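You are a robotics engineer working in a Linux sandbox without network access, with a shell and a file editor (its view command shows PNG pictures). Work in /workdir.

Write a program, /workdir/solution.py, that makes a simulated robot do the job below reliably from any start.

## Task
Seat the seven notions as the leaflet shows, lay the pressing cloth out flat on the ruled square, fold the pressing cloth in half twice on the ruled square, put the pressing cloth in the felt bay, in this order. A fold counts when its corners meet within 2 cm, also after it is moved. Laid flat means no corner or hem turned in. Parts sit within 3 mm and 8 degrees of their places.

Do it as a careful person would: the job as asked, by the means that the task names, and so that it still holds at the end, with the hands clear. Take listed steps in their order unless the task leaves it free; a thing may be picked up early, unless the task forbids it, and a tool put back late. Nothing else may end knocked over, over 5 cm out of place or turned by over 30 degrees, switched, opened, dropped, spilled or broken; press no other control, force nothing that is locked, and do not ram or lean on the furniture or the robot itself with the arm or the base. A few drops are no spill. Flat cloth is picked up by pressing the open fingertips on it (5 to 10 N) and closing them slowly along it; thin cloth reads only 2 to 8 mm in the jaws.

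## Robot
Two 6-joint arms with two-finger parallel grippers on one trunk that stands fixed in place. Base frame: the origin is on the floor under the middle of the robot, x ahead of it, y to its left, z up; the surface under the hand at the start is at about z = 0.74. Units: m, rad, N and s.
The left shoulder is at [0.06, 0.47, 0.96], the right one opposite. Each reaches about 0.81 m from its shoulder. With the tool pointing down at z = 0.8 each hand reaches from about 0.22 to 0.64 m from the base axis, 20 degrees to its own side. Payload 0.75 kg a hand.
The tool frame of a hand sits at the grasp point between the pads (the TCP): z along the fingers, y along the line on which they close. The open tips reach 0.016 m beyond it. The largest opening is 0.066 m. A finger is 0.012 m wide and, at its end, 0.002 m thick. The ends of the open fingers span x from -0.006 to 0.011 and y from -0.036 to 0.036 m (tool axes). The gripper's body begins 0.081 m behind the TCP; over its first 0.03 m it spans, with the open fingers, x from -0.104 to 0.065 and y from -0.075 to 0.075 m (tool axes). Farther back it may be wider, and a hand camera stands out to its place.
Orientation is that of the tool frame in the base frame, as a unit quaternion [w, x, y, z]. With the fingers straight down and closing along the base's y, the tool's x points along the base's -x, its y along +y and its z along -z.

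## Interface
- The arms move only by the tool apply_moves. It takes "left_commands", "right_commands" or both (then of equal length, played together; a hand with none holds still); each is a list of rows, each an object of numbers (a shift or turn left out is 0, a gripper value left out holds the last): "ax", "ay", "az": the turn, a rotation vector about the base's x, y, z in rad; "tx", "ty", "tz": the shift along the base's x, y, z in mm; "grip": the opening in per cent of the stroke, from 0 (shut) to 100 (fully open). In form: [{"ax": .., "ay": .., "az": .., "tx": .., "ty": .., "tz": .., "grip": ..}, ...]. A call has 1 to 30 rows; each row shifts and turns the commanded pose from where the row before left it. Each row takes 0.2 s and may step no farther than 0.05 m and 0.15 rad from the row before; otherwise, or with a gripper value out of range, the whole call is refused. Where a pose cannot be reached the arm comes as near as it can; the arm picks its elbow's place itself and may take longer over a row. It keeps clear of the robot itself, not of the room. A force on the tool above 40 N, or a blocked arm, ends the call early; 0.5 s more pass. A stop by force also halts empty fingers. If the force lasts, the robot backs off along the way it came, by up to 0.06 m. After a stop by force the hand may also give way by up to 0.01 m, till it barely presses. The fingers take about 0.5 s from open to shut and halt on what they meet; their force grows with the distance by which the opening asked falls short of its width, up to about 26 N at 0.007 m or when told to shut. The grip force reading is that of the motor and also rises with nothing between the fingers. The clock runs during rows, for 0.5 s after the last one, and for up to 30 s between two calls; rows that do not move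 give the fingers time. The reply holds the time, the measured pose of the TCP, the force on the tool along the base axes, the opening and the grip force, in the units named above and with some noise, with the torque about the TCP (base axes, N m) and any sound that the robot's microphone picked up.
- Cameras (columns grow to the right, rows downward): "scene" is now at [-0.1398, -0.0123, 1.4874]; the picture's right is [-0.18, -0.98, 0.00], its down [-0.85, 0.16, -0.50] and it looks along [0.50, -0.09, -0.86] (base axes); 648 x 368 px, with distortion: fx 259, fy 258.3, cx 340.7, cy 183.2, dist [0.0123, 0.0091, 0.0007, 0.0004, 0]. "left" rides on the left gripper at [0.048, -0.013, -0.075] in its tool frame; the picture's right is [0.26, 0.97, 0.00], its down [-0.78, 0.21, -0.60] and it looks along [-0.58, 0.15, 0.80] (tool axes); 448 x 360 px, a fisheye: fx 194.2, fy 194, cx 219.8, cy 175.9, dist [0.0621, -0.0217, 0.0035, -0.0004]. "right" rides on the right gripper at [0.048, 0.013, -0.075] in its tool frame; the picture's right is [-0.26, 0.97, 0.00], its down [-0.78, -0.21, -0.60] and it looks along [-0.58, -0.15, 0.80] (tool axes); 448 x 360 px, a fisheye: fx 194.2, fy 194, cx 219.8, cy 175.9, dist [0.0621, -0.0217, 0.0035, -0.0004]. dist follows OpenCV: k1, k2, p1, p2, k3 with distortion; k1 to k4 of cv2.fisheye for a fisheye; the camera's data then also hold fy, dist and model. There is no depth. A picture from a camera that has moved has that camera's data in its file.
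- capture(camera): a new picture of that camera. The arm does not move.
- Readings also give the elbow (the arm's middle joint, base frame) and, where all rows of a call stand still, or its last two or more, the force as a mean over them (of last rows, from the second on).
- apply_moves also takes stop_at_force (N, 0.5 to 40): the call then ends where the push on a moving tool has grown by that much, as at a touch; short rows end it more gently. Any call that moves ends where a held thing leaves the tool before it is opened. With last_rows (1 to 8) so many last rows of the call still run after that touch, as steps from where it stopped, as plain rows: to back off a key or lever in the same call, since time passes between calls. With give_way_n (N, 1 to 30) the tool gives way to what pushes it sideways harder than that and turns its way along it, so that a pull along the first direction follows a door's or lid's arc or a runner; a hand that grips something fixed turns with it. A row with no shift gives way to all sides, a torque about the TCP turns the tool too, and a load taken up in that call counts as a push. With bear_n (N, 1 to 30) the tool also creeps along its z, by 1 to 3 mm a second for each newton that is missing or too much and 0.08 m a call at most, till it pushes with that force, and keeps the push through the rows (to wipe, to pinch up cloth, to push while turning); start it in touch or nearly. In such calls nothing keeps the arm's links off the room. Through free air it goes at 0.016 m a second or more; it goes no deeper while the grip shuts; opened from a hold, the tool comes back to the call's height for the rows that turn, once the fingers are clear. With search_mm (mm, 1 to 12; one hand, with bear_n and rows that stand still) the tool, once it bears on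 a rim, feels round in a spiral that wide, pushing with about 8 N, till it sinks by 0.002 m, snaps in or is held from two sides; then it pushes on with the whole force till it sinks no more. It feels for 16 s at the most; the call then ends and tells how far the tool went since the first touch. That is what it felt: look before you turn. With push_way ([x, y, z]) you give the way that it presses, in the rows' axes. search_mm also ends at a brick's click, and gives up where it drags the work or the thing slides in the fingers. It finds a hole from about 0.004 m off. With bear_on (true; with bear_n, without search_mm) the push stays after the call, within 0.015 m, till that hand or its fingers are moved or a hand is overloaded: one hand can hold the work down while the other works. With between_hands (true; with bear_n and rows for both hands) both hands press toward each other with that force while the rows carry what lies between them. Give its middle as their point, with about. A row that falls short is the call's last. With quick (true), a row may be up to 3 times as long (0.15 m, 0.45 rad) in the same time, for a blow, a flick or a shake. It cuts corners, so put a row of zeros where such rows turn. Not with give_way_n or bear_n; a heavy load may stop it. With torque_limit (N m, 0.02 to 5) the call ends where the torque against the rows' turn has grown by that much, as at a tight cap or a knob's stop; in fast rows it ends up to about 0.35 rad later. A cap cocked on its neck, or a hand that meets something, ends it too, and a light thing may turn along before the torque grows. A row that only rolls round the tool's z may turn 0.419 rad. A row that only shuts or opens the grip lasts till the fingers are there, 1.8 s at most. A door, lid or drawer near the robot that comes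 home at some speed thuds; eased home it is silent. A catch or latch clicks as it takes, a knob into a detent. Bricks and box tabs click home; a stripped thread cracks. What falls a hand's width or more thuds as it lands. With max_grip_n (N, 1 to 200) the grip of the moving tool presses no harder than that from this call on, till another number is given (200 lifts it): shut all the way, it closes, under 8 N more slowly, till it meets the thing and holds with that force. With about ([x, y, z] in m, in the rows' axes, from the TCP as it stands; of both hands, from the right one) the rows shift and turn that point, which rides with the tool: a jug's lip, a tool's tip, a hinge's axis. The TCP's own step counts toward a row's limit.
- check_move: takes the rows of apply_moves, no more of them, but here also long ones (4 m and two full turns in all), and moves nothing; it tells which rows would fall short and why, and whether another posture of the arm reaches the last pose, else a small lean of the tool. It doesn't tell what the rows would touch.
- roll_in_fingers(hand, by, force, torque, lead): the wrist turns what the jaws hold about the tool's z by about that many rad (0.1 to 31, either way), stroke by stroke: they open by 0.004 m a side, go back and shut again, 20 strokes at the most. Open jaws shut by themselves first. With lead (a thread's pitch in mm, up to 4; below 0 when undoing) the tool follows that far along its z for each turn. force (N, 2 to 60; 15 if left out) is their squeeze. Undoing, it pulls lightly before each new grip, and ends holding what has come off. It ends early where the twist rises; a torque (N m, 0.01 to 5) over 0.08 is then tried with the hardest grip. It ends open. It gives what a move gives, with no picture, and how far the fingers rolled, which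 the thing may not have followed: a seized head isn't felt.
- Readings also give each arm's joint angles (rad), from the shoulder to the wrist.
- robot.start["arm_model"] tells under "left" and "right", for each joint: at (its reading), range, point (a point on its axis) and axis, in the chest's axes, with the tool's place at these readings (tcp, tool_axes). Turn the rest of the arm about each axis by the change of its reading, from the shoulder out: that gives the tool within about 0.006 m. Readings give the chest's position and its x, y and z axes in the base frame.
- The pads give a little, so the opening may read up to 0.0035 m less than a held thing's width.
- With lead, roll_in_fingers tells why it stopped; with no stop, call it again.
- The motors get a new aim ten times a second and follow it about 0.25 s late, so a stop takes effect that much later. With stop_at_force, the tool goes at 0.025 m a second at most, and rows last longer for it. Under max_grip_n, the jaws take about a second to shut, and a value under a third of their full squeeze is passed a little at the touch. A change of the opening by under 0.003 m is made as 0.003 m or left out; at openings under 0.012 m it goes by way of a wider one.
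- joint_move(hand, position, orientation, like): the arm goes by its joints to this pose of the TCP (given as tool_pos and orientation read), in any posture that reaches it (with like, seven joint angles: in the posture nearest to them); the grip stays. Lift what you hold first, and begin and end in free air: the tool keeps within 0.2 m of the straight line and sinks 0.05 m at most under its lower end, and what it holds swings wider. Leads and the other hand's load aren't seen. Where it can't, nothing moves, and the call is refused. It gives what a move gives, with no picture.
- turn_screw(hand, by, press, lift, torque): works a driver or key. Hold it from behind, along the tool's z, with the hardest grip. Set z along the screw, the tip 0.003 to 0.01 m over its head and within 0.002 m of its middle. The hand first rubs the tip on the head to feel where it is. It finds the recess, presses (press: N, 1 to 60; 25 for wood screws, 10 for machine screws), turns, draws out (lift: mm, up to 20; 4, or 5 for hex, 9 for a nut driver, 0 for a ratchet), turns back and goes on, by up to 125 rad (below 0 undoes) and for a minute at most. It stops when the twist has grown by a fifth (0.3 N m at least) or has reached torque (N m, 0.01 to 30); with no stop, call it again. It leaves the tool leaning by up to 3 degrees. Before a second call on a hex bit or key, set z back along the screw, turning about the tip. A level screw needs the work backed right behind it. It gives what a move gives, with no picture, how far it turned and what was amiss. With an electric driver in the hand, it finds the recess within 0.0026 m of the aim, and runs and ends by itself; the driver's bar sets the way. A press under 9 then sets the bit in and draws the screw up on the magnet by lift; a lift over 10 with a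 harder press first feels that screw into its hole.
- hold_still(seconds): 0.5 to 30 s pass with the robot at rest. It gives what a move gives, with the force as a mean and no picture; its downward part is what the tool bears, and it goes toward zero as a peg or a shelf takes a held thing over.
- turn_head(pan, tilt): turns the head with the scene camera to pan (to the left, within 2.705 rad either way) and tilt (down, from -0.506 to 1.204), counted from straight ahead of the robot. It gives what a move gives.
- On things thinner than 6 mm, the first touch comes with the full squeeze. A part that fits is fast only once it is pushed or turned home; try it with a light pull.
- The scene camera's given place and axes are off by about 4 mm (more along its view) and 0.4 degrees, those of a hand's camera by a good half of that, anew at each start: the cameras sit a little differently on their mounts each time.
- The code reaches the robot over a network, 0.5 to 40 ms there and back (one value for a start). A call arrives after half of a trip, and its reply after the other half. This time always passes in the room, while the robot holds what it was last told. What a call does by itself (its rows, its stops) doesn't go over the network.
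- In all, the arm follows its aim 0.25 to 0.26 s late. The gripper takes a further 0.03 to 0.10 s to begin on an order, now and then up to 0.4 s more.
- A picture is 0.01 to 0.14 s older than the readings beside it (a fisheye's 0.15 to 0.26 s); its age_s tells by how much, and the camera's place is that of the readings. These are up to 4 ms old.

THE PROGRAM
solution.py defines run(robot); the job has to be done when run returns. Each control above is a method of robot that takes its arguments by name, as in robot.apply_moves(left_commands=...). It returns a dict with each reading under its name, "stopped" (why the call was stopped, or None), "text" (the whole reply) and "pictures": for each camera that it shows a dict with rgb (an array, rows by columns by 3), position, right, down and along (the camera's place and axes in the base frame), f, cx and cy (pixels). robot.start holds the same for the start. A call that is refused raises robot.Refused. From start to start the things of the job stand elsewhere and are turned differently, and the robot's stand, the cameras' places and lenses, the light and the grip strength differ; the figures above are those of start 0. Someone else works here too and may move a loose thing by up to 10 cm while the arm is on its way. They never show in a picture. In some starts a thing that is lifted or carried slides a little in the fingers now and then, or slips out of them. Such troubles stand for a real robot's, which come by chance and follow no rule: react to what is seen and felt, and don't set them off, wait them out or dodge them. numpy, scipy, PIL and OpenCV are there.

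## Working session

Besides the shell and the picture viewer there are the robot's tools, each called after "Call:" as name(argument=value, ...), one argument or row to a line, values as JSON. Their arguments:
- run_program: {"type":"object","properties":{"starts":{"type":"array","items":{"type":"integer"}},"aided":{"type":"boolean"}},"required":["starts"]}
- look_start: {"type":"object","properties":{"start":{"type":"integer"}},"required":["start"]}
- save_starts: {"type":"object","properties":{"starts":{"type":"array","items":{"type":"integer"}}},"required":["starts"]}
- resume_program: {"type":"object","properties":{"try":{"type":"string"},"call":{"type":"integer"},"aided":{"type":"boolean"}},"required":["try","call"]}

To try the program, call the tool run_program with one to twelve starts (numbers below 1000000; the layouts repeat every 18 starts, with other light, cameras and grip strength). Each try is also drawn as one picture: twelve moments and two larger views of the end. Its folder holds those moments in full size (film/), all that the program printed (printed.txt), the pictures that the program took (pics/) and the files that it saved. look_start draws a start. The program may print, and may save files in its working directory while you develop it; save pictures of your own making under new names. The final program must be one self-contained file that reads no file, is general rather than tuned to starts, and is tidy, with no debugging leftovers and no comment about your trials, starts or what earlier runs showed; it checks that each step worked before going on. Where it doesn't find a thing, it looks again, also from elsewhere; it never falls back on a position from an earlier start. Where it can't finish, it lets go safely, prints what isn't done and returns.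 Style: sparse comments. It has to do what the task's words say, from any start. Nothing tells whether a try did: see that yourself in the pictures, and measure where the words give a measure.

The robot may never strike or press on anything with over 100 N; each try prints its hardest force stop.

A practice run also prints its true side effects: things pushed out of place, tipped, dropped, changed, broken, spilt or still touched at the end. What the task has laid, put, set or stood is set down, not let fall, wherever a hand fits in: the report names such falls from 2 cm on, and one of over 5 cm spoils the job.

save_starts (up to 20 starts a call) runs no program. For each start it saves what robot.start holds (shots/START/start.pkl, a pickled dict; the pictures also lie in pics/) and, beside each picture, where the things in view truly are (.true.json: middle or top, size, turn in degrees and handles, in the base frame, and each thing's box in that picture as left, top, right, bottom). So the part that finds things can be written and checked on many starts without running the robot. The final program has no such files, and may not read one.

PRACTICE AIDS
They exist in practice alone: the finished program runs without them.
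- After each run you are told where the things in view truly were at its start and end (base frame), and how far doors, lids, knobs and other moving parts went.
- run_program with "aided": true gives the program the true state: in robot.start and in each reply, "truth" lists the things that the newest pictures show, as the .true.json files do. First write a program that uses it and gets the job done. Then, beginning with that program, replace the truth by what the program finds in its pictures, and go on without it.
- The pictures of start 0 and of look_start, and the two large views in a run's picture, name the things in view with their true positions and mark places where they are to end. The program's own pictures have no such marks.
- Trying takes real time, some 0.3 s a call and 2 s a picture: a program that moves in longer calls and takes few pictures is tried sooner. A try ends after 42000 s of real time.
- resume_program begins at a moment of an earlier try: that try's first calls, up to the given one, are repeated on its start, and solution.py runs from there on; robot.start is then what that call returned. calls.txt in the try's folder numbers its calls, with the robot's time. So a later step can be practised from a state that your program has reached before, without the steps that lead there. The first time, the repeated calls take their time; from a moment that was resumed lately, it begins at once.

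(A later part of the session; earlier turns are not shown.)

```bash
cd /workdir; cat > lg.sh <<'EOF'
#!/bin/bash
# lg.sh RUN START FROM-REGEX LINES
awk "/$3/{p=1} p" /workdir/runs/$1_start$2/log.txt | grep -v "not (\|release_cloth\|put_down" | head -${4:-40} | sed 's/, /,/g; s/  */ /g; s/the force on the tool changed.*/force/; s/array//; s/== call//' | cut -c1-${5:-170}
EOF
chmod +x lg.sh; for s in 40 44 48 50; do echo "--- $s"; ./lg.sh 167 $s seated 42; done | grep -v "shift_cloth\|take_two_corners True\|lay_out True"
```

```text
--- 40
 469 t 681.7 seated
 [[73,526,1],[60,380,0],[178,367,1],[189,516,1]] top 49 []
491 choose_pair ([([-96,153],(0,0),0.5),([70,146],(0,1),0.45)],([0.,0.,0.])) [0.0,0.0]
499 pinch right [ 60. 124. 2.] yaw 63 lean 19 drift [-8. 1. 8.] w 0.0017 True
510 pinch left [-71. 135. 0.] yaw -73 lean 0 drift [-3. 2. 15.] w 0.0017 True
532 close_look ([-147,106],15) [66.1,0.0]
545 sweep_out None [12.6,0.0]
551 close_look ([-154,124],24) [66.1,0.0]
564 sweep_out None [13.4,0.0]
570 close_look ([-164,106],15) [65.8,0.0]
 570 t 892.1 flat
 [[125,141,12],[-131,113,1],[-167,-138,1],[129,-151,1]] top 12 []
 area 0.914 20 [([-155,132],28),([-167,-138],3),([131,-153],3),([120,131],-12)]
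573 choose_pair ([([-95,145],(0,0),1.48),([-167,-140],(1,1),0.36)],([0.,0.,0.])) [65.8,0.0]
584 pinch left [-94. 118. 0.] yaw -73 lean 0 drift [-3. -1. 15.] w 0.0014 True
593 pinch right [-149. -127. 0.] yaw 44 lean 0 drift [-1. -1. 19.] w 0.0017 True
 613 t 977.8 flat
 [[57,212,7],[-150,108,1],[-169,-142,4],[111,-76,1]] top 14 []
 area 0.813 58 [([-224,154],0),([-156,-141],-5),([109,-77],-1),([60,211],0)]
624 choose_pair ([([92,164],(0,0),0.63),([152,-128],(0,1),0.91)],([0.,0.,0.])) [0.0,0.0]
635 pinch left [ 79. 142. 4.] yaw -98 lean 38 drift [ 0. 1. 20.] w 0.0017 True
646 pinch right [ 134. -109. 2.] yaw -26 lean 15 drift [ 3. 0. 22.] w 0.0 False
657 pinch right [ 136. -103. 2.] yaw -29 lean 15 drift [-4. 1. 10.] w 0.0017 True
681 close_look ([-95,127],20) [65.8,0.0]
694 sweep_out None [12.9,0.0]
700 close_look ([-95,131],20) [65.8,0.0]
711 sweep_out None [13.4,0.0]
717 close_look ([-99,148],19) [65.8,0.0]
 717 t 1163.9 flat
 [[168,128,4],[-100,118,1],[-155,-147,5],[142,-165,1]] top 11 []
 area 0.962 15 [([-99,148],19),([-152,-145],1),([139,-166],1),([166,119],-9)]
Not done: folding the cloth and stowing it (dev limit).
--- 44
 481 t 684.5 seated
 [[73,526,1],[60,380,0],[178,367,1],[189,516,1]] top 49 []
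511 choose_pair ([([-71,155],(0,0),0.51),([114,79],(0,1),0.28)],([0.,0.,0.])) [0.0,0.0]
522 pinch right [97. 64. 0.] yaw 42 lean 0 drift [-2. -3. 16.] w 0.0019 True
534 pinch left [-68. 141. 0.] yaw -75 lean 0 drift [-1. -2. 19.] w 0.0019 True
 [call 539 stop] stopped in row 7 (left hand): the force on the tool passed its limit at 40 N (the readings are from after the stop); the commanded pose is now the measur
539 lay_out False [1.5,1.9]
 542 t 816.8 hang
 [[120,136,15],[-152,90,22],[-115,-192,1],[141,-149,16]] top 26 []
545 choose_pair ([([-137,109],(0,0),1.47),([128,132],(0,0),1.1)],([0.,0.,0.])) [0.0,0.0]
555 pinch right [108. 115. 1.] yaw 51 lean 8 drift [-3. -1. 9.] w 0.0015 True
567 pinch left [-116. 81. 1.] yaw -52 lean 11 drift [-3. -1. 20.] w 0.0019 True
 586 t 915.0 flat
 [[170,-137,11],[172,137,21],[-92,197,1],[-124,-96,2]] top 21 []
 area 1.002 39 [([-111,220],0),([-120,-91],-1),([162,-126],-17),([203,195],0)]
597 choose_pair ([([-183,141],(0,0),1.1),([105,104],(0,0),1.53)],([0.03,0. ,0. ])) [0.0,0.0]
603 shift_corner None [0.0,0.0]
606 choose_pair ([([-138,130],(1,1),0.29),([-179,-167],(0,1),0.75)],([0.,0.,0.])) [0.0,0.0]
615 pinch left [-123. 111. 0.] yaw -55 lean 0 drift [-1. -1. 14.] w 0.0019 True
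 [call 624 stop] stopped in row 5 (right hand): the held thing left the tool; the commanded pose is now the measured one []
624 pinch right [-170. -142. 1.] yaw 42 lean 15 drift [ 0. 2. 16.] w 0.0 False
627 take_two_corners False [1.9,66.0]
 630 t 993.8 hang
 [[104,-193,9],[101,85,21],[-150,125,14],[-188,-151,1]] top 21 []
Not done: folding the cloth and stowing it (dev limit).
--- 48
 511 t 697.9 seated
 [[73,526,1],[60,380,0],[178,367,1],[189,516,1]] top 49 []
541 choose_pair ([([-69,157],(0,0),0.44),([123,71],(0,1),0.26)],([0.,0.,0.])) [0.0,0.0]
552 pinch right [104. 57. 0.] yaw 38 lean 0 drift [-2. 1. 18.] w 0.0016 True
564 pinch left [-67. 143. 0.] yaw -77 lean 0 drift [ 3. 3. 18.] w 0.0014 True
587 close_look ([-125,99],11) [65.9,0.0]
600 sweep_out None [12.8,0.0]
606 close_look ([-154,129],24) [65.9,0.0]
619 sweep_out None [12.8,0.0]
625 close_look ([-157,128],20) [65.9,0.0]
 625 t 933.1 flat
 [[132,133,2],[-155,109,13],[-146,-158,1],[147,-148,1]] top 15 []
 area 0.926 12 [([-156,130],19),([-143,-155],-2),([148,-151],3),([122,126],-11)]
628 choose_pair ([([-150,112],(0,0),1.46),([-147,-160],(1,1),0.23)],([0.,0.,0.])) [65.9,0.0]
637 pinch left [-131. 107. 0.] yaw -3 lean 4 drift [ 1. 2. 13.] w 0.0018 True
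646 pinch right [-148. -121. 0.] yaw 44 lean 4 drift [ 1. 0. 19.] w 0.0022 True
669 close_look ([-167,-136],12) [0.0,65.9]
679 sweep_out None [0.0,12.8]
685 close_look ([-169,-136],13) [0.0,65.9]
698 sweep_out None [0.0,13.0]
704 close_look ([-171,-137],15) [0.0,65.9]
 704 t 1095.8 flat
 [[124,176,3],[-90,144,1],[-157,-134,4],[136,-112,2]] top 15 []
 area 0.882 21 [([-133,163],8),([-174,-139],20),([141,-114],4),([116,170],-9)]
716 choose_pair ([([-121,118],(1,0),0.48),([138,133],(0,0),0.34)],([0.,0.,0.])) [0.0,0.0]
727 pinch right [118. 119. 1.] yaw 44 lean 11 drift [ 3. -3. 18.] w 0.0018 True
740 pinch left [-77. 79. 2.] yaw -96 lean 15 drift [-2. -1. 12.] w 0.0026 True
 [call 746 stop] None ["right hand out of reach,approached as far as the arm can: row 1 (row 1: the arm can't take that pose from this posture; short by 0.0 m and 0.07 ra
 760 t 1207.2 flat
 [[187,-63,7],[202,162,2],[-11,138,1],[-87,-24,1]] top 38 []
 area 0.787 30 [([-71,237],0),([-87,-22],0),([210,-61],0),([240,201],0)]
Not done: folding the cloth and stowing it (dev limit).
--- 50
 498 t 686.7 seated
 [[73,526,1],[60,380,0],[178,367,1],[189,516,1]] top 49 []
527 choose_pair ([([-85,177],(0,0),0.42),([134,102],(0,1),0.3)],([0.,0.,0.])) [0.0,0.0]
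538 pinch right [115. 85. 0.] yaw 47 lean 4 drift [-1. 6. 19.] w 0.0016 True
550 pinch left [-79. 169. 0.] yaw -67 lean 0 drift [ 2. 4. 18.] w 0.0016 True
573 close_look ([-135,112],16) [65.7,0.0]
586 sweep_out None [13.1,0.0]
592 close_look ([-143,118],9) [65.9,0.0]
 592 t 880.3 flat
 [[152,122,3],[-144,113,15],[-139,-183,1],[157,-168,1]] top 15 []
 area 1.043 14 [([-148,119],11),([-152,-208],0),([161,-168],2),([145,117],-6)]
595 choose_pair ([([-142,117],(1,0),0.51),([156,123],(0,0),0.39)],([0.,0.,0.])) [65.9,0.0]
606 pinch right [139. 110. 2.] yaw 44 lean 15 drift [ 4. -1. 20.] w 0.0018 True
621 pinch left [-96. 105. 1.] yaw -61 lean 8 drift [ 5. 1. 18.] w 0.0014 True
 641 t 978.2 flat
 [[147,-166,4],[183,117,11],[-107,175,1],[-133,-122,1]] top 11 []
 area 0.982 21 [([-108,174],0),([-136,-119],1),([146,-156],-7),([192,145],0)]
652 choose_pair ([([-182,135],(0,0),1.1),([-188,-180],(0,1),1.28)],([0.03,0.03,0. ])) [0.0,0.0]
658 shift_corner None [0.0,0.0]
661 choose_pair ([([-164,129],(1,1),0.38),([137,88],(1,0),0.27)],([0.,0.,0.])) [0.0,0.0]
672 pinch right [114. 78. 0.] yaw 33 lean 4 drift [-2. -0. 16.] w 0.0 False
682 pinch right [120. 83. 1.] yaw 36 lean 8 drift [-2. 5. 15.] w 0.0016 True
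697 pinch left [-108. 135. 0.] yaw -62 lean 0 drift [ 3. 0. 18.] w 0.0018 True
 717 t 1127.7 flat
 [[-137,-163,3],[161,-150,1],[157,143,5],[-140,132,1]] top 7 []
 area 1.008 8 [([-136,138],1),([-130,-160],-3),([155,-151],-4),([157,144],3)]
728 take True [1.8,1.8]
734 first_fold True [29.5,29.5]
 737 t 1175.0 f1
 [[13,-160,1],[10,-150,4],[9,141,10],[6,140,7]] top 15 [4,10]
 area 0.513 5 [([-136,154],2),([-133,-145],0),([8,-155],-5),([12,141],-1)]
 [call 745 stop] None ["left hand out of reach,approached as far as the arm can: row 27 (row 27: the arm can't take that pose from this posture; short by 0.006 m and 0.07
```

```bash
cd /workdir; python3 st.py 167_start40,167_start44,167_start48,167_start50:520+592+641+595+598+644+647 'state' 7 190
```

```text
(no output)
```

View /workdir/view/a.png

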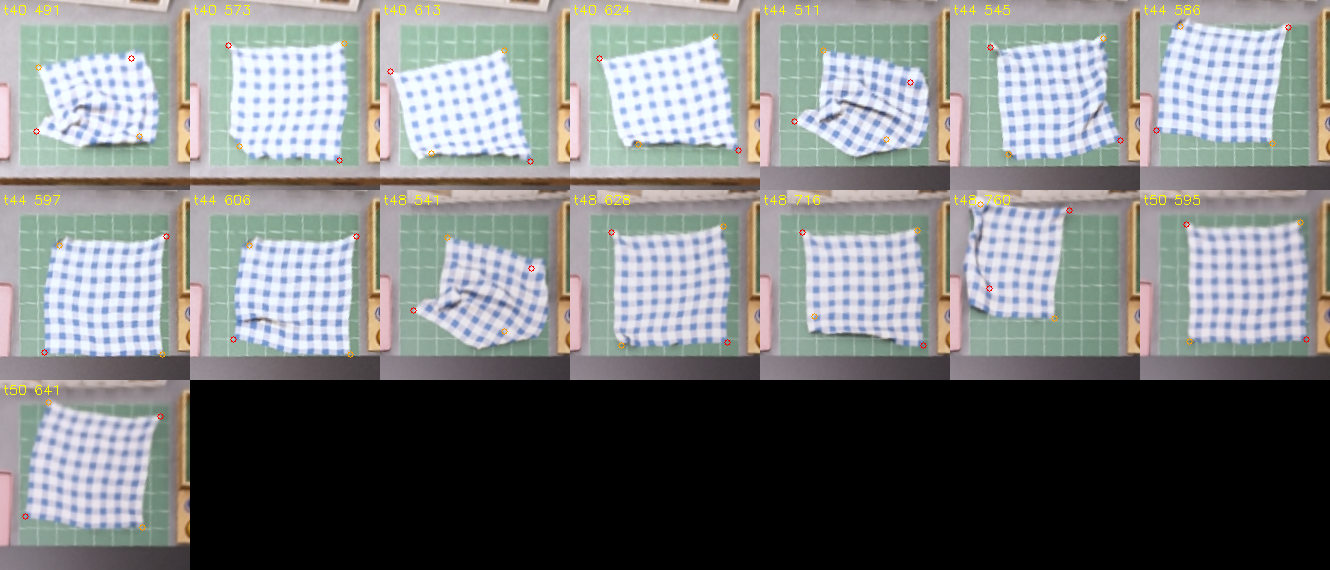

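```bash
cd /workdir; cat > hw4.py <<'EOF'
from dev import *
# hw4.py RUN starts tagregex half cols px : wrist views zoomed on the true corner nearest to the fingertips
V=[(s,v) for s in sys.argv[2].split(',') for v in views(sys.argv[1]+'_start'+s) if v.fisheye and re.search(sys.argv[3],v.tag)]
ims=[]
for s,v in V:
    tool=v.pose*v.mount.inverse(); T=tpos(v,'pressing cloth','own_corners'); k=length(T-tool.p).argmin()
    im,pts=zoom(v,T[k],float(sys.argv[4]),int(sys.argv[6])); n=int(sys.argv[6]); cv2.circle(im,(n//2,n//2),2,(255,0,0),-1)
    ims.append(label(im,f'{s} {v.call} c{k} z{1e3*(T[k][2]-TABLE):.0f}'))
show('a',montage(ims,int(sys.argv[5]),1.0))
EOF
python3 hw4.py 167 40,48,50,38,53,51,45,46,42,39,49 'close_look' 0.05 8 165; grep -h "close_look" runs/167_start{38,53,51,45,46,42,39,49}/log.txt | cut -c1-50; for s in 38 39 42 45 46 49 51 53; do grep -A2 "flat" runs/167_start$s/log.txt | head -3 | tail -2 | tr -d ' \n'; echo; done
```

```text
589 close_look ([-142, 137], 20) [66.0, 0.0]
608 close_look ([-153, 149], 14) [66.0, 0.0]
627 close_look ([-157, 149], 12) [65.6, 0.0]
587 close_look ([-133, 148], 17) [66.0, 0.0]
606 close_look ([-145, 162], 21) [66.0, 0.0]
623 close_look ([-147, 157], 9) [65.9, 0.0]
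567 close_look ([-134, 126], 19) [66.0, 0.0]
586 close_look ([-132, 125], 7) [65.8, 0.0]
573 close_look ([-119, 139], 18) [66.1, 0.0]
592 close_look ([-126, 149], 10) [66.1, 0.0]
558 close_look ([-130, 136], 20) [65.4, 0.0]
577 close_look ([-138, 143], 11) [65.9, 0.0]
597 close_look ([-125, 131], 17) [65.9, 0.0]
616 close_look ([-126, 133], 8) [65.9, 0.0]
540 close_look ([-143, 130], 16) [65.9, 0.0]
559 close_look ([-155, 137], 9) [65.6, 0.0]
568 close_look ([-123, 132], 15) [65.9, 0.0]
587 close_look ([-131, 140], 9) [65.8, 0.0]
[[133,135,2],[-154,142,15],[-161,-141,1],[136,-155,1]]top15[]area0.92310[([-159,151],15),([-157,-138],-1),([132,-156],-1),([131,124],-4)]
[[139,139,15],[-154,132,14],[-147,-164,1],[149,-152,1]]top15[]area0.9637[([-157,137],12),([-143,-159],0),([144,-146],-4),([135,134],-10)]
[[165,133,3],[-125,131,14],[-133,-163,1],[161,-164,1]]top14[]area0.9526[([-127,133],9),([-130,-158],-2),([156,-157],-3),([162,120],-1)]
[[166,134,12],[-126,143,14],[-138,-149,1],[161,-161,1]]top14[]area0.9639[([-130,151],14),([-133,-146],-2),([155,-159],-2),([162,123],-16)]
[[154,138,7],[-136,138,15],[-143,-151,1],[156,-156,1]]top15[]area0.9578[([-140,146],12),([-142,-148],0),([152,-156],-2),([149,129],-10)]
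[[165,130,1],[-130,135,14],[-139,-161,1],[159,-161,1]]top14[]area0.9559[([-134,139],12),([-134,-157],-1),([155,-157],-1),([154,121],-8)]
[[163,128,6],[-133,121,14],[-141,-171,1],[153,-167,1]]top14[]area0.9888[([-136,127],12),([-140,-168],0),([156,-170],4),([158,125],-4)]
[[142,146,6],[-146,153,13],[-149,-129,1],[147,-141,1]]top13[]area0.919[([-149,158],10),([-145,-125],-1),([141,-136],-5),([134,143],-8)]
```

View /workdir/view/a.png

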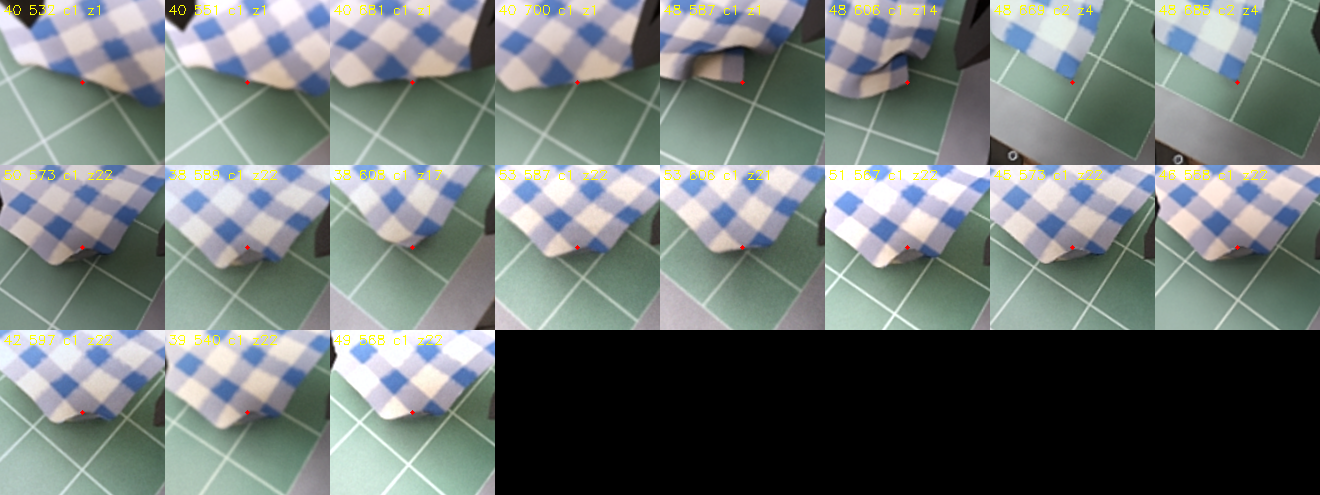

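```bash
cd /workdir; cat > t_drag.py <<'EOF'
from dev import *
ims=[]
for s in (45,40,48):
    V=views(f'167_start{s}'); k=[v.call for v in V if v.tag=='state pair'][0]
    W=[v for v in V if not v.fisheye and 'bring' in v.tag and v.call<k]+[v for v in V if v.call==k]
    for v in W:
        T=tpos(v,'pressing cloth','own_corners'); print(s,v.call,(1e3*v.mat.local(T)).round().astype(int).tolist())
        c=T.mean(0); plan=Plan(c[0]+np.array([-0.2,0.2]),c[1]+np.array([-0.2,0.2]),0.0017,TABLE+0.003)
        im=np.ascontiguousarray(np.clip(plan.draw(v),0,255).astype(np.uint8))
        for i,p in enumerate(plan.index(T)): cv2.circle(im,tuple(int(x) for x in p.round()),3,[(255,0,0),(255,160,0),(255,0,255),(0,0,0)][i],-1)
        ims.append(label(np.ascontiguousarray(im[::-1,::-1]),f'{s} {v.call}'))
v=View(loadpic('start0/pics/000_left.png'),np.ones(3)) if 0 else View(shot(0)['pictures']['left'],np.ones(3))
ims.append(label(cv2.resize(zoom(v,np.array(truth(0)['pressing cloth']['own_corners']).mean(0),0.15,236)[0],ims[0].shape[:2]),'left0'))
show('a',montage(ims,6,1.0))
EOF
python3 t_drag.py
```

```text
45 529 [[-48, 144, 1], [-127, -97, 1], [64, -149, 1], [122, 80, 1]]
40 491 [[-93, 146, 1], [-107, -114, 1], [90, -93, 1], [69, 142, 1]]
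48 541 [[-66, 153, 1], [-118, -76, 1], [41, -143, 1], [120, 69, 1]]
```

View /workdir/view/a.png

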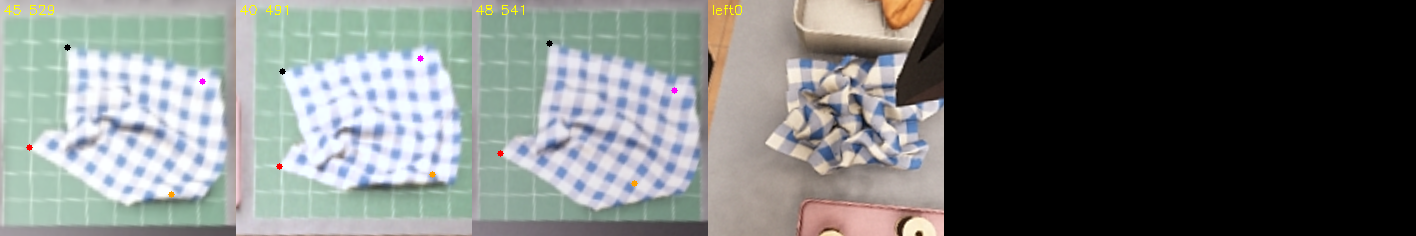

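```bash
cd /workdir; ./lg.sh 167 39 "593 t" 22 200; ./lg.sh 167 53 "657 t" 18 200 | grep "take\|landing\|pinch_edge"; for s in 38 42 45 46 49 50 51; do grep -h "landing" runs/167_start$s/log.txt | sed 's/, /,/g'; done; ./lg.sh 167 46 "662 t" 12; sed -n 533,542p runs/167_start44/calls.txt | cut -c1-200; python3 hw3.py 167 39,53,38,42,45,46,49,50,51 'held page' 0.05 6 170 1
```

```text
 593 t 911.8 turn
 [[151,-32,14],[153,-27,1],[-146,-29,1],[-143,-33,2]] top 14 [5,14]
 area 0.49 5 [([-150,115],7),([-141,-26],-3),([152,-29],-9),([141,114],-2)]
596 loose_corner [154,-31] [0.0,65.9]
599 loose_corner [-146,-30] [0.0,65.9]
609 pinch_edge True [23.0,23.4]
629 take True [2.2,1.6]
632 landing ([[-143,93,10],[-140,-10,10]],[[110,104],[130,-15]],[[137,-30,14],[140,-25,1],[-153,-18,1],[-154,-27,22]]) [2.2,1.6]
636 second_fold False [15.4,15.4]
 639 t 978.8 f2
 [[136,-30,14],[139,-25,1],[-158,-21,1],[-155,-31,3]] top 14 [10,14]
 area 0.494 5 [([-168,117],9),([-152,-23],-5),([137,-27],-10),([133,119],1)]
642 loose_corner [140,-28] [15.4,65.9]
645 loose_corner [-158,-26] [15.4,65.9]
 [call 651 stop] None ["left hand out of reach,approached as far as the arm can: row 5 (row 5: the arm would meet the robot's body; short by 0.004 m and 0.0 rad)"]
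 [call 652 stop] None ["left hand out of reach,approached as far as the arm can: row 1 (row 1: the arm would meet the robot's body; short by 0.014 m and 0.017 rad)"]
 [call 653 stop] None ["left hand out of reach,approached as far as the arm can: row 1 (row 1: the arm would meet the robot's body; short by 0.015 m and 0.017 rad)"]
653 pinch_edge False [65.9,65.9]
 [call 663 stop] None ["left hand out of reach,approached as far as the arm can: row 1 (row 1: the arm would meet the robot's body; short by 0.006 m and 0.0 rad)"]
 [call 664 stop] None ["left hand out of reach,approached as far as the arm can: row 1 (row 1: the arm would meet the robot's body; short by 0.007 m and 0.0 rad)"]
 [call 665 stop] None ["left hand out of reach,approached as far as the arm can: row 1 (row 1: the arm would meet the robot's body; short by 0.007 m and 0.0 rad)"]
 [call 666 stop] None ["left hand out of reach,approached as far as the arm can: row 1 (row 1: the arm would meet the robot's body; short by 0.006 m and 0.0 rad)"]
674 pinch_edge True [22.6,23.9]
695 take True [2.2,1.6]
698 landing ([[-142,92,10],[-134,-15,11]],[[106,105],[127,-15]],[[134,-29,10],[144,-24,1],[-154,-22,1],[-163,-17,9]]) [2.2,1.6]
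723 pinch_edge True [23.8,24.3]
743 take True [2.2,2.7]
746 landing ([[-140,95,9],[-140,-1,9]],[[104,108],[128,-4]],[[132,-26,10],[141,-21,1],[-156,-18,21],[-162,-14,20]]) [2.3,2.6]
699 landing ([[-166,96,8],[-148,-13,11]],[[105,108],[97,-9]],[[122,-25,8],[122,-25,1],[-169,-25,15],[-172,-27,21]]) [2.0,2.0]
689 landing ([[-127,91,7],[-120,-19,10]],[[125,103],[138,-13]],[[159,-30,7],[155,-28,1],[-140,-28,7],[-139,-29,14]]) [1.9,2.2]
668 landing ([[-133,91,9],[-124,-10,9]],[[120,107],[127,-8]],[[151,-27,13],[151,-23,1],[-144,-14,6],[-143,-30,25]]) [1.8,2.1]
649 landing ([[-128,91,10],[-120,-11,10]],[[126,107],[140,-6]],[[159,-29,3],[160,-24,1],[-133,-29,22],[-139,-30,23]]) [1.9,2.2]
662 landing ([[-132,94,11],[-127,-10,10]],[[124,100],[128,-19]],[[148,-36,3],[150,-30,1],[-130,-17,17],[-125,-23,23]]) [2.2,2.4]
793 landing ([[-137,90,9],[-134,-20,12]],[[96,128],[116,13]],[[-155,-40,1],[-155,-41,20],[133,-1,10],[132,2,8]]) [2.0,2.3]
659 landing ([[-132,89,9],[-125,-11,10]],[[125,100],[131,-13]],[[155,-34,9],[147,-27,1],[-146,-17,12],[-142,-32,25]]) [2.6,1.9]
 662 t 1052.0 f2
 [[160,-28,1],[159,-23,1],[158,-27,10],[160,-28,10]] top 20 [10]
 area 0.263 7 [([8,121],8),([22,-33],0),([165,-26],-3),([168,123],11)]
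 687 t 1094.8 f2
 [[161,-31,1],[160,-25,1],[164,-37,7],[163,-34,5]] top 20 [14]
 area 0.285 9 [([5,119],12),([30,-31],-2),([173,-38],1),([169,121],7)]
 713 t 1138.2 f2
 [[165,-38,1],[163,-32,1],[168,-48,8],[168,-44,7]] top 19 [18]
 area 0.293 13 [([15,115],12),([35,-34],-2),([194,-64],0),([197,114],0)]
 739 t 1182.0 f2
 [[166,-37,1],[163,-31,1],[163,-44,7],[169,-46,8]] top 18 [17]
 area 0.278 8 [([12,115],11),([34,-32],-3),([184,-52],0),([196,111],0)]
533 785.7 s apply_moves
534 787.6 s apply_moves
535 791.8 s apply_moves
536 797.4 s apply_moves
537 798.9 s hold_still
538 805.6 s apply_moves
539 807.5 s apply_moves
540 813.6 s apply_moves
541 815.9 s apply_moves
542 816.8 s apply_moves
```

View /workdir/view/a.png

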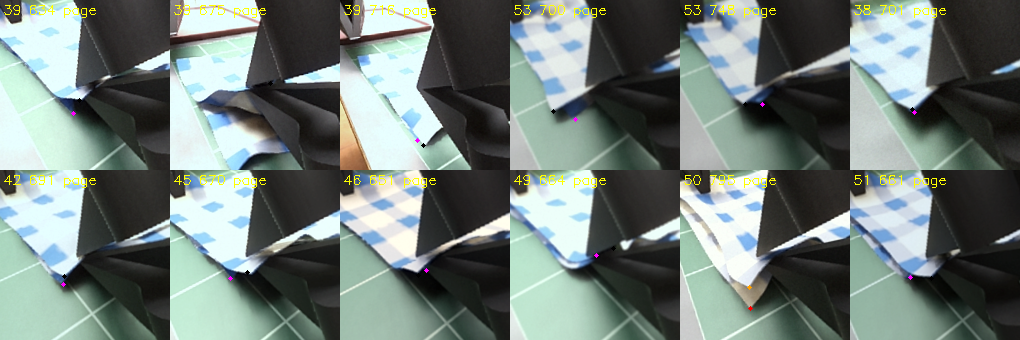

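```bash
cd /workdir; cat > e78.py <<'EOF'
def rel(tag):
    T=1e3*own(RIG); T=T-T.mean(0); keep('state '+tag,_scene(RIG)); T=1e3*own(RIG); M=T.mean(0)
    BRIEF.append(f"{SPY.n} {tag} {str((T-M).round().astype(int).tolist()).replace(' ','')} gap {int(max(length(a-b) for a,b in itertools.combinations(T,2)))} w {1e3*RIG.right.width:.1f} open {SPY.truth['pressing cloth']['lies_open']}")
def body(robot):
    rig,L,R=resume(robot); cloth=survey(rig)
    if not lies_as(cloth,QUARTER): cloth=reshape(rig,cloth,second_fold,TURNED_STRIP,QUARTER); mark(rig,'f2')
    rel('f2'); c=cloth.sheet(); ahead=unit(c[2].p-c[1].p); left=np.cross(UP,ahead)
    hem,inward,lead={'A':((c[0].p+c[1].p)/2,ahead,-np.pi/2),'B':(c[0].p+0.012*c[0].inward,c[0].inward,0.75*np.pi),'C':((c[0].p+c[3].p)/2,-left,np.pi/2)}[Q['v']]
    yaw=bearing(inward)+(-np.pi/2 if Q['v']=='A' else np.pi/2)
    pinch_edge(rig,{R:(hem,inward,yaw)},Q.get('bite',0.055),0.0,0.0 if Q['v']=='A' else 0.25,7.0,Q.get('th',0.001))
    rig.grip({R:0.0}); rel('shut'); keep('held shut',rig.look(R))
    rig.move({R:[R.pose.shifted(UP*0.03),R.pose.shifted(UP*0.19+0.03*inward)]},0.012); keep('held up',rig.look(R)); rel('up')
    way=heading(lead); half=0.11 if Q['v']=='B' else 0.09; drop=0.145 if Q['v']=='B' else 0.1
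    def at(s,z):
        Rr=tool_axes(yaw+wrap(lead-bearing(-inward)),[0.1,0]); return Pose(rig.tray(BAY)+way*s+UP*z-Rr@[0,0,TIP],Rr)
    rig.move({R:[at(-half,0.2),at(-half,drop+0.035)]},0.018); rig.pause(1.0)
    rig.move({R:[at(-half+(drop+0.03)*t,z*drop+0.008) for t,z in ((0.2,1),(0.45,0.8),(0.7,0.5),(0.88,0.2),(1,0))]},0.01); keep('held down',rig.look(R)); rel('down')
    rig.let_go([R],0.045,5); lift(rig,R,by=0.08); keep('held laid',rig.look(R),spot=rig.tray(BAY)); survey(rig); rel('laid')
EOF
./p.sh e78.py 140 'Q=dict(v="A")'
```

```text
(no output)
```

Call:
resume_program(
  try="140_start11",
  call=611,
  aided=true,
)

```text
start 11: the program ran to its end; ended at 1096 s after 88 calls; force stops 1, the hardest at 40 N; side effects: none; picture: runs/168_start11/film.png
truly, at the start (base frame, m): blue cotton reel middle [0.467, 0.17, 0.764], turned -87.0 degrees; red cotton reel middle [0.444, 0.344, 0.764], turned 172.0 degrees; black cotton reel middle [0.424, 0.225, 0.764], turned -81.0 degrees; tailors thimble middle [0.491, 0.253, 0.755], turned -68.0 degrees; round tape measure middle [0.346, 0.37, 0.755], turned 33.0 degrees; little pincushion middle [0.398, 0.175, 0.763], turned 92.0 degrees; chalk pen middle [0.521, 0.198, 0.772], turned 148.0 degrees; pressing cloth middle [0.62, 0.341, 0.756], its own corners [[0.573, 0.446, 0.741], [0.56, 0.3, 0.74], [0.678, 0.287, 0.741], [0.689, 0.436, 0.741]], 30% lying open; ruled square top [0.5, -0.08, 0.74], turned -90.0 degrees; felt bay top [0.575, -0.415, 0.748], turned -90.0 degrees; pink notions tray middle [0.412, 0.264, 0.746], turned -87.0 degrees
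truly, at the end (base frame, m): blue cotton reel middle [0.418, -0.325, 0.768], turned -159.0 degrees; red cotton reel middle [0.418, -0.385, 0.768], turned 36.0 degrees; black cotton reel middle [0.418, -0.445, 0.768], turned -145.0 degrees; tailors thimble middle [0.417, -0.506, 0.759], turned 178.0 degrees; round tape measure middle [0.359, -0.335, 0.759], turned -92.0 degrees; little pincushion middle [0.358, -0.42, 0.767], turned 28.0 degrees; chalk pen middle [0.358, -0.5, 0.78], turned 57.0 degrees; pressing cloth middle [0.562, -0.4, 0.754], its own corners [[0.65, -0.343, 0.751], [0.604, -0.33, 0.749], [0.64, -0.352, 0.752], [0.644, -0.331, 0.759]], 26% lying open; ruled square top [0.5, -0.08, 0.74], turned -90.0 degrees; felt bay top [0.571, -0.415, 0.748], turned -90.0 degrees; wooden fitting tray middle [0.506, -0.415, 0.758], turned -90.0 degrees; pink notions tray middle [0.412, 0.264, 0.746], turned -87.0 degrees
54 f2 [[2,-3,-4],[-4,1,-6],[-4,5,4],[6,-3,6]] gap 16 w 16.1 open 0.27
68 shut [[7,-3,-2],[1,1,-6],[-13,3,0],[6,-1,8]] gap 21 w 3.4 open 0.24
74 up [[1,-9,-6],[-18,11,-6],[4,2,13],[13,-4,-2]] gap 34 w 3.4 open 0.12
80 down [[16,-4,-2],[-30,9,-4],[5,-12,-1],[10,7,6]] gap 47 w 3.4 open 0.25
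88 laid [[16,-4,-2],[-30,9,-4],[6,-13,-1],[10,8,6]] gap 47 w 45.0 open 0.26
```

```bash
cd /workdir; cat > tr.py <<'EOF'
from dev import *
ims=[]
for r in sys.argv[1].split(','):
    for v in views(r):
        if v.fisheye and v.tag in ('held shut','held up','held down','held laid'): ims.append(label(cv2.resize(upright(v)[:,44:404],(240,240)),r+' '+v.tag))
        if v.tag=='state laid': ims.append(label(zoom(v,tpos(v,'felt bay','top'),0.14,240)[0],r))
show('a',montage(ims,5,1.0))
EOF
python3 tr.py 168
```

```text
(no output)
```

View /workdir/view/a.png

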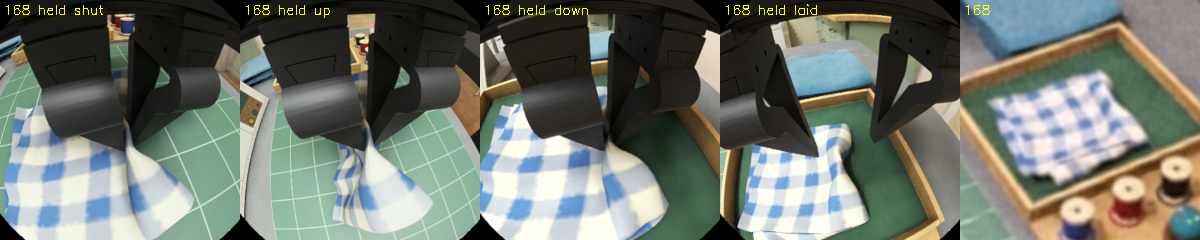

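```bash
cd /workdir; cat > e78.py <<'EOF'
def rel(tag):
    keep('state '+tag,_scene(RIG)); T=1e3*own(RIG); M=T.mean(0)
    BRIEF.append(f"{SPY.n} {tag} {str((T-M).round().astype(int).tolist()).replace(' ','')} gap {int(max(length(a-b) for a,b in itertools.combinations(T,2)))} w {1e3*RIG.right.width:.1f} open {SPY.truth['pressing cloth']['lies_open']} off {(M-1e3*tip_of(RIG.right)).round()}")
K=dict(side=0.022,bite=0.06,th=0.0015,load=6,lean=0.0,z=0.008,open=0.045); K.update(Q)
def body(robot):
    rig,L,R=resume(robot); cloth=survey(rig)
    if not lies_as(cloth,QUARTER): cloth=reshape(rig,cloth,second_fold,TURNED_STRIP,QUARTER); mark(rig,'f2')
    rel('f2'); c=cloth.sheet(); ahead=unit(c[2].p-c[1].p); left=np.cross(UP,ahead)
    hem=loose_corner(rig,c[2].p,-ahead,0.004)-K['side']*ahead
    pinch_edge(rig,{R:(hem,left,bearing(ahead))},K['bite'],0.0,max(0.15,length(R.lean_to_reach(hem+0.06*left+UP*TIP))+0.1),K['load'],K['th'])
    rig.grip({R:0.0}); rel('shut'); keep('held shut',rig.look(R))
    rig.move({R:[R.pose.shifted(UP*0.03),R.pose.shifted(UP*0.21+0.04*left-0.07*ahead)]},0.012); keep('held up',rig.look(R)); rel('up')
    def at(t,z):
        Rr=tool_axes(0.0,[0.15,-K['lean']*t]); return Pose(rig.tray(BAY+[-0.06+0.115*t,0.085-0.1*t,z])-Rr@[0,0,TIP],Rr)
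    rig.move({R:[at(0,0.22),at(0,0.18)]},0.018); rig.pause(1.0); mark(rig,'over')
    rig.move({R:[at(t,z) for t,z in ((0.25,0.145),(0.5,0.11),(0.7,0.075),(0.88,0.035),(1,K['z']))]},0.01); keep('held down',rig.look(R)); rel('down')
    rig.let_go([R],K['open'],5); rig.move({R:[R.pose.shifted(-0.05*R.pose.R[:,2]),R.pose.shifted(UP*0.09)]},0.012); keep('held laid',rig.look(R),spot=rig.tray(BAY)); survey(rig); rel('laid')
EOF
./p.sh e78.py 168 'Q=dict()'
```

```text
(no output)
```

Call:
resume_program(
  try="168_start11",
  call=664,
  aided=true,
)

```text
start 11: the program ran to its end; ended at 1102 s after 37 calls; force stops 0; side effects: none; picture: runs/169_start11/film.png
truly, at the start (base frame, m): blue cotton reel middle [0.467, 0.17, 0.764], turned -87.0 degrees; red cotton reel middle [0.444, 0.344, 0.764], turned 172.0 degrees; black cotton reel middle [0.424, 0.225, 0.764], turned -81.0 degrees; tailors thimble middle [0.491, 0.253, 0.755], turned -68.0 degrees; round tape measure middle [0.346, 0.37, 0.755], turned 33.0 degrees; little pincushion middle [0.398, 0.175, 0.763], turned 92.0 degrees; chalk pen middle [0.521, 0.198, 0.772], turned 148.0 degrees; pressing cloth middle [0.62, 0.341, 0.756], its own corners [[0.573, 0.446, 0.741], [0.56, 0.3, 0.74], [0.678, 0.287, 0.741], [0.689, 0.436, 0.741]], 30% lying open; ruled square top [0.5, -0.08, 0.74], turned -90.0 degrees; felt bay top [0.575, -0.415, 0.748], turned -90.0 degrees; pink notions tray middle [0.412, 0.264, 0.746], turned -87.0 degrees
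truly, at the end (base frame, m): blue cotton reel middle [0.418, -0.325, 0.768], turned -159.0 degrees; red cotton reel middle [0.418, -0.385, 0.768], turned 36.0 degrees; black cotton reel middle [0.418, -0.445, 0.768], turned -145.0 degrees; tailors thimble middle [0.417, -0.506, 0.759], turned 178.0 degrees; round tape measure middle [0.359, -0.335, 0.759], turned -92.0 degrees; little pincushion middle [0.358, -0.42, 0.767], turned 28.0 degrees; chalk pen middle [0.358, -0.5, 0.78], turned 57.0 degrees; pressing cloth middle [0.557, -0.406, 0.761], its own corners [[0.645, -0.445, 0.749], [0.541, -0.393, 0.755], [0.652, -0.455, 0.754], [0.65, -0.456, 0.749]], 22% lying open; ruled square top [0.5, -0.08, 0.74], turned -90.0 degrees; felt bay top [0.571, -0.415, 0.748], turned -90.0 degrees; wooden fitting tray middle [0.506, -0.415, 0.758], turned -90.0 degrees; pink notions tray middle [0.412, 0.264, 0.746], turned -87.0 degrees
4 f2 [[2,-3,-4],[-4,1,-6],[-4,5,4],[6,-3,6]] gap 16 w 16.1 open 0.27 off [ 293.  386. -262.]
17 shut [[8,6,-8],[-6,-2,-15],[-1,4,28],[-2,-8,-4]] gap 43 w 2.8 open 0.24 off [13. -8. 10.]
23 up [[8,19,36],[-4,-43,-150],[-1,19,72],[-2,6,40]] gap 230 w 2.8 open 0.12 off [ 13. -20. -37.]
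29 down [[24,-6,-12],[-79,33,-6],[36,-6,22],[18,-20,-3]] gap 124 w 2.8 open 0.2 off [-7.  5.  4.]
37 laid [[23,-8,-3],[-81,44,3],[30,-18,2],[28,-19,-3]] gap 127 w 45.0 open 0.22 off [ 293.   69. -270.]
```

```bash
cd /workdir; grep stop runs/169*/log.txt | cut -c1-150; python3 tr.py 169
```

```text
(no output)
```

View /workdir/view/a.png

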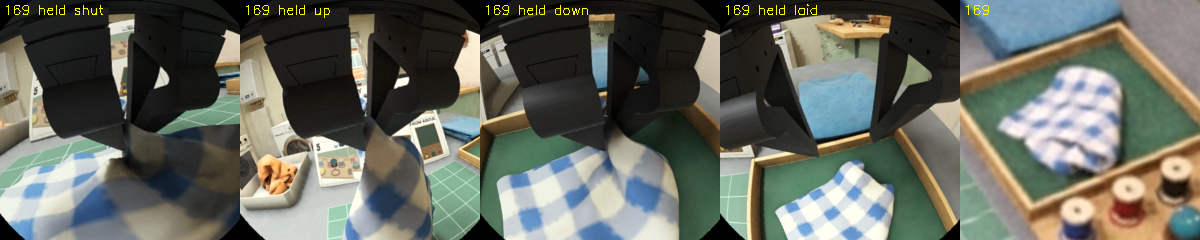

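```bash
cd /workdir; cat > t_c1.py <<'EOF'
from dev import *
import os
for d in sorted(glob.glob('runs/*/log.pkl')):
    n=d.split('/')[1]
    if int(n[:3])>141: continue
    try: L,S=pickle.load(open(d,'rb'))
    except Exception: continue
    first=None
    for v in L:
        t=v.get('truth',{}).get('pressing cloth') if isinstance(v,dict) else None
        if not t or 'ruled square' not in v['truth']: continue
        if first is None: first=t['lies_open']
        if first<0.8 and t['lies_open']>0.88:
            print(n,first,v['call'],str((1e3*(np.array(t['own_corners'])-v['truth']['ruled square']['top'])).round().astype(int).tolist()).replace(' ','')); break
EOF
python3 t_c1.py | tail -42; cat > t_init.py <<'EOF'
from dev import *
ims=[]
for s in (45,46,49,40):
    V=[v for v in views(f'167_start{s}') if v.fisheye and v.call<480 and 'pressing cloth' in v.truth]
    def d(v):
        p=tpos(v,'pressing cloth','own_corners')[1]; u=v.project(p[None])[0]
        return length(p-v.pose.p)+(0 if 30<u[0]<410 and 20<u[1]<200 else 9)
    V=sorted(V,key=d)
    for v in V[0:4:3]:
        p=tpos(v,'pressing cloth','own_corners')[1]; im=zoom(v,p,0.06,260)[0]; cv2.circle(im,(130,130),2,(255,0,0),-1); ims.append(label(im,f'{s} {v.call} {d(v):.2f}'))
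show('a',montage(ims,4,1.0))
EOF
python3 t_init.py
```

```text
022_start3 0.49 46 [[147,138,13],[-136,110,20],[-135,-118,4],[136,-143,1]]
031_start3 0.72 47 [[104,147,40],[-144,115,22],[-174,-156,1],[108,-133,20]]
110_start5 0.3 83 [[151,140,3],[-120,116,1],[-91,-141,1],[145,-136,1]]
111_start0 0.13 15 [[157,136,14],[-113,123,22],[-123,-162,1],[161,-122,1]]
124_start1 0.3 91 [[145,138,7],[-129,131,22],[-151,-153,1],[141,-157,1]]
124_start11 0.3 104 [[134,124,9],[-138,122,22],[-174,-158,1],[126,-163,1]]
124_start13 0.3 95 [[149,135,11],[-142,139,13],[-163,-151,1],[131,-160,1]]
124_start2 0.3 104 [[128,148,4],[-144,132,22],[-167,-150,1],[128,-140,1]]
124_start7 0.3 92 [[155,128,12],[-122,114,21],[-156,-159,1],[139,-167,1]]
126_start2 0.3 564 [[151,120,15],[-132,120,22],[-165,-160,1],[133,-172,1]]
126_start3 0.3 561 [[165,122,1],[-118,125,22],[-155,-154,1],[141,-170,1]]
126_start9 0.3 655 [[174,122,8],[-109,128,22],[-136,-156,1],[156,-166,1]]
139_start5 0.3 69 [[163,110,3],[-121,106,22],[-141,-174,1],[151,-172,1]]
140_start0 0.3 579 [[165,145,11],[-108,129,22],[-124,-155,1],[162,-141,1]]
140_start1 0.3 553 [[164,149,3],[-120,132,22],[-133,-152,1],[156,-147,1]]
140_start11 0.3 555 [[160,115,5],[-123,116,22],[-163,-159,1],[135,-180,1]]
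140_start16 0.3 606 [[149,158,11],[-124,133,22],[-136,-151,1],[158,-137,1]]
140_start7 0.3 553 [[169,129,2],[-112,121,22],[-142,-159,1],[155,-167,1]]
```

View /workdir/view/a.png

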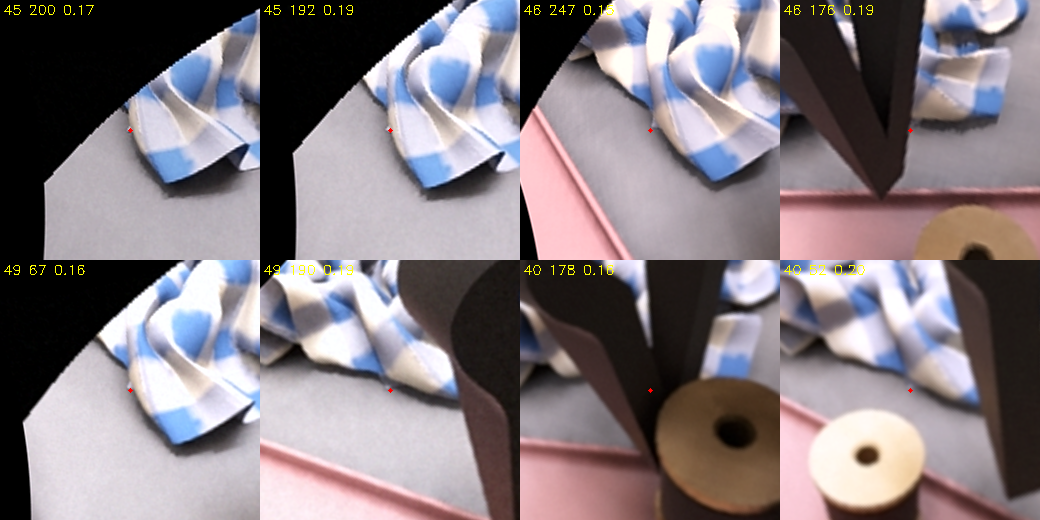

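```bash
cd /workdir; cat > e78.py <<'EOF'
def rel(tag,o=None):
    keep('state '+tag,_scene(RIG)); T=1e3*own(RIG); M=T.mean(0)*[1,1,0]+UP*1e3*(TABLE+(o or 0)) if o is not None else 1e3*tip_of(RIG.right)
    BRIEF.append(f"{SPY.n} {tag} {str((T-M).round().astype(int).tolist()).replace(' ','')} gap {int(max(length(a-b) for a,b in itertools.combinations(T,2)))} w {1e3*RIG.right.width:.1f} open {SPY.truth['pressing cloth']['lies_open']}")
K=dict(side=0.055,bite=0.061,th=0.0015,load=6,lean=0.0,z=0.008,open=0.045,back=0.0,dx=0.0); K.update(Q)
def body(robot):
    rig,L,R=resume(robot); cloth=survey(rig)
    if not lies_as(cloth,QUARTER): cloth=reshape(rig,cloth,second_fold,TURNED_STRIP,QUARTER); mark(rig,'f2')
    rel('f2',0); c=cloth.sheet(); ahead=unit(c[2].p-c[1].p); left=np.cross(UP,ahead)
    hem=loose_corner(rig,c[2].p,-ahead,0.004)-K['side']*ahead; BRIEF.append(f'hem {(1e3*(own(rig).mean(0)-hem)).round()}')
    pinch_edge(rig,{R:(hem,left,bearing(ahead))},K['bite'],0.0,0.25,K['load'],K['th']); BRIEF.append(f'force {R.force}')
    rig.grip({R:0.0}); rel('shut'); keep('held shut',rig.look(R))
    rig.move({R:[R.pose.shifted(UP*0.03),R.pose.shifted(UP*0.19+0.02*left-0.03*ahead)]},0.012); keep('held up',rig.look(R)); rel('up')
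    def at(t,z,back=0):
        Rr=tool_axes(0.0,[0.1,-K['lean']*t]); return Pose(rig.tray(BAY+[0.085-K['side']-K['dx']*(1-t)-0.5*back,0.1-0.128*t+back,z])-Rr@[0,0,TIP],Rr)
    rig.move({R:[at(0,0.2),at(0,0.15)]},0.018); rig.pause(1.0); mark(rig,'over')
    rig.move({R:[at(t,z) for t,z in ((0.3,0.118),(0.5,0.098),(0.7,0.065),(0.9,0.035))]},0.01); rel('low')
    rig.move({R:at(1,K['z'],K['back'])},0.006); keep('held down',rig.look(R)); rel('down')
    rig.let_go([R],K['open'],5); rel('open'); rig.move({R:[R.pose.shifted(-0.05*R.pose.R[:,2]),R.pose.shifted(UP*0.09)]},0.012); keep('held laid',rig.look(R),spot=rig.tray(BAY)); survey(rig); rel('laid',0.008)
EOF
./p.sh e78.py 168 'Q=dict()'
```

```text
(no output)
```

Call:
resume_program(
  try="168_start11",
  call=664,
  aided=true,
)

```text
start 11: the program ran to its end; ended at 1101 s after 45 calls; force stops 0; side effects: none; picture: runs/170_start11/film.png
truly, at the start (base frame, m): blue cotton reel middle [0.467, 0.17, 0.764], turned -87.0 degrees; red cotton reel middle [0.444, 0.344, 0.764], turned 172.0 degrees; black cotton reel middle [0.424, 0.225, 0.764], turned -81.0 degrees; tailors thimble middle [0.491, 0.253, 0.755], turned -68.0 degrees; round tape measure middle [0.346, 0.37, 0.755], turned 33.0 degrees; little pincushion middle [0.398, 0.175, 0.763], turned 92.0 degrees; chalk pen middle [0.521, 0.198, 0.772], turned 148.0 degrees; pressing cloth middle [0.62, 0.341, 0.756], its own corners [[0.573, 0.446, 0.741], [0.56, 0.3, 0.74], [0.678, 0.287, 0.741], [0.689, 0.436, 0.741]], 30% lying open; ruled square top [0.5, -0.08, 0.74], turned -90.0 degrees; felt bay top [0.575, -0.415, 0.748], turned -90.0 degrees; pink notions tray middle [0.412, 0.264, 0.746], turned -87.0 degrees
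truly, at the end (base frame, m): blue cotton reel middle [0.418, -0.325, 0.768], turned -159.0 degrees; red cotton reel middle [0.418, -0.385, 0.768], turned 36.0 degrees; black cotton reel middle [0.418, -0.445, 0.768], turned -145.0 degrees; tailors thimble middle [0.417, -0.506, 0.759], turned 178.0 degrees; round tape measure middle [0.359, -0.335, 0.759], turned -92.0 degrees; little pincushion middle [0.358, -0.42, 0.767], turned 28.0 degrees; chalk pen middle [0.358, -0.5, 0.78], turned 57.0 degrees; pressing cloth middle [0.578, -0.399, 0.753], its own corners [[0.635, -0.461, 0.751], [0.616, -0.458, 0.749], [0.641, -0.465, 0.763], [0.654, -0.467, 0.763]], 28% lying open; ruled square top [0.5, -0.08, 0.74], turned -90.0 degrees; felt bay top [0.571, -0.415, 0.748], turned -90.0 degrees; wooden fitting tray middle [0.506, -0.415, 0.758], turned -90.0 degrees; pink notions tray middle [0.412, 0.264, 0.746], turned -87.0 degrees
4 f2 [[2,-3,3],[-4,1,1],[-4,5,10],[6,-3,12]] gap 16 w 16.1 open 0.27
hem [46.  4.  6.]
force [5.1 4.3 0. ]
22 shut [[36,-24,-15],[30,-22,-16],[36,-23,-1],[46,-27,-8]] gap 18 w 3.4 open 0.26
28 up [[35,-29,-16],[12,-24,-40],[40,-23,-4],[44,-32,-5]] gap 48 w 3.4 open 0.11
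32 low [[33,-24,-20],[1,-1,-41],[41,-17,-9],[43,-28,-13]] gap 57 w 3.4 open 0.24
36 down [[35,-17,-10],[9,-12,-11],[43,-15,-1],[47,-24,-6]] gap 40 w 3.7 open 0.25
38 open [[34,-17,-2],[15,-13,-4],[40,-21,10],[53,-22,10]] gap 41 w 45.0 open 0.27
45 laid [[-2,2,3],[-20,5,1],[4,-2,15],[18,-4,15]] gap 41 w 45.0 open 0.28
```

```bash
cd /workdir; grep stop runs/170*/log.txt | cut -c1-150; python3 tr.py 170
```

```text
   [call 17 stop] stopped in row 7 (right hand): the force on the tool changed by as much as was asked; the commanded pose now lies on the row's line,
   [call 18 stop] stopped in row 1 (right hand): the force on the tool changed by as much as was asked; the commanded pose now lies on the row's line,
   [call 19 stop] stopped in row 2 (right hand): the force on the tool changed by as much as was asked; the commanded pose now lies on the row's line,
   [call 20 stop] stopped in row 1 (right hand): the force on the tool changed by as much as was asked; the commanded pose now lies on the row's line,
   [call 25 stop] None ['right hand out of reach, approached as far as the arm can: row 13 (row 13: the arm is stretched; short by 0.011 m and 0.017 r
```

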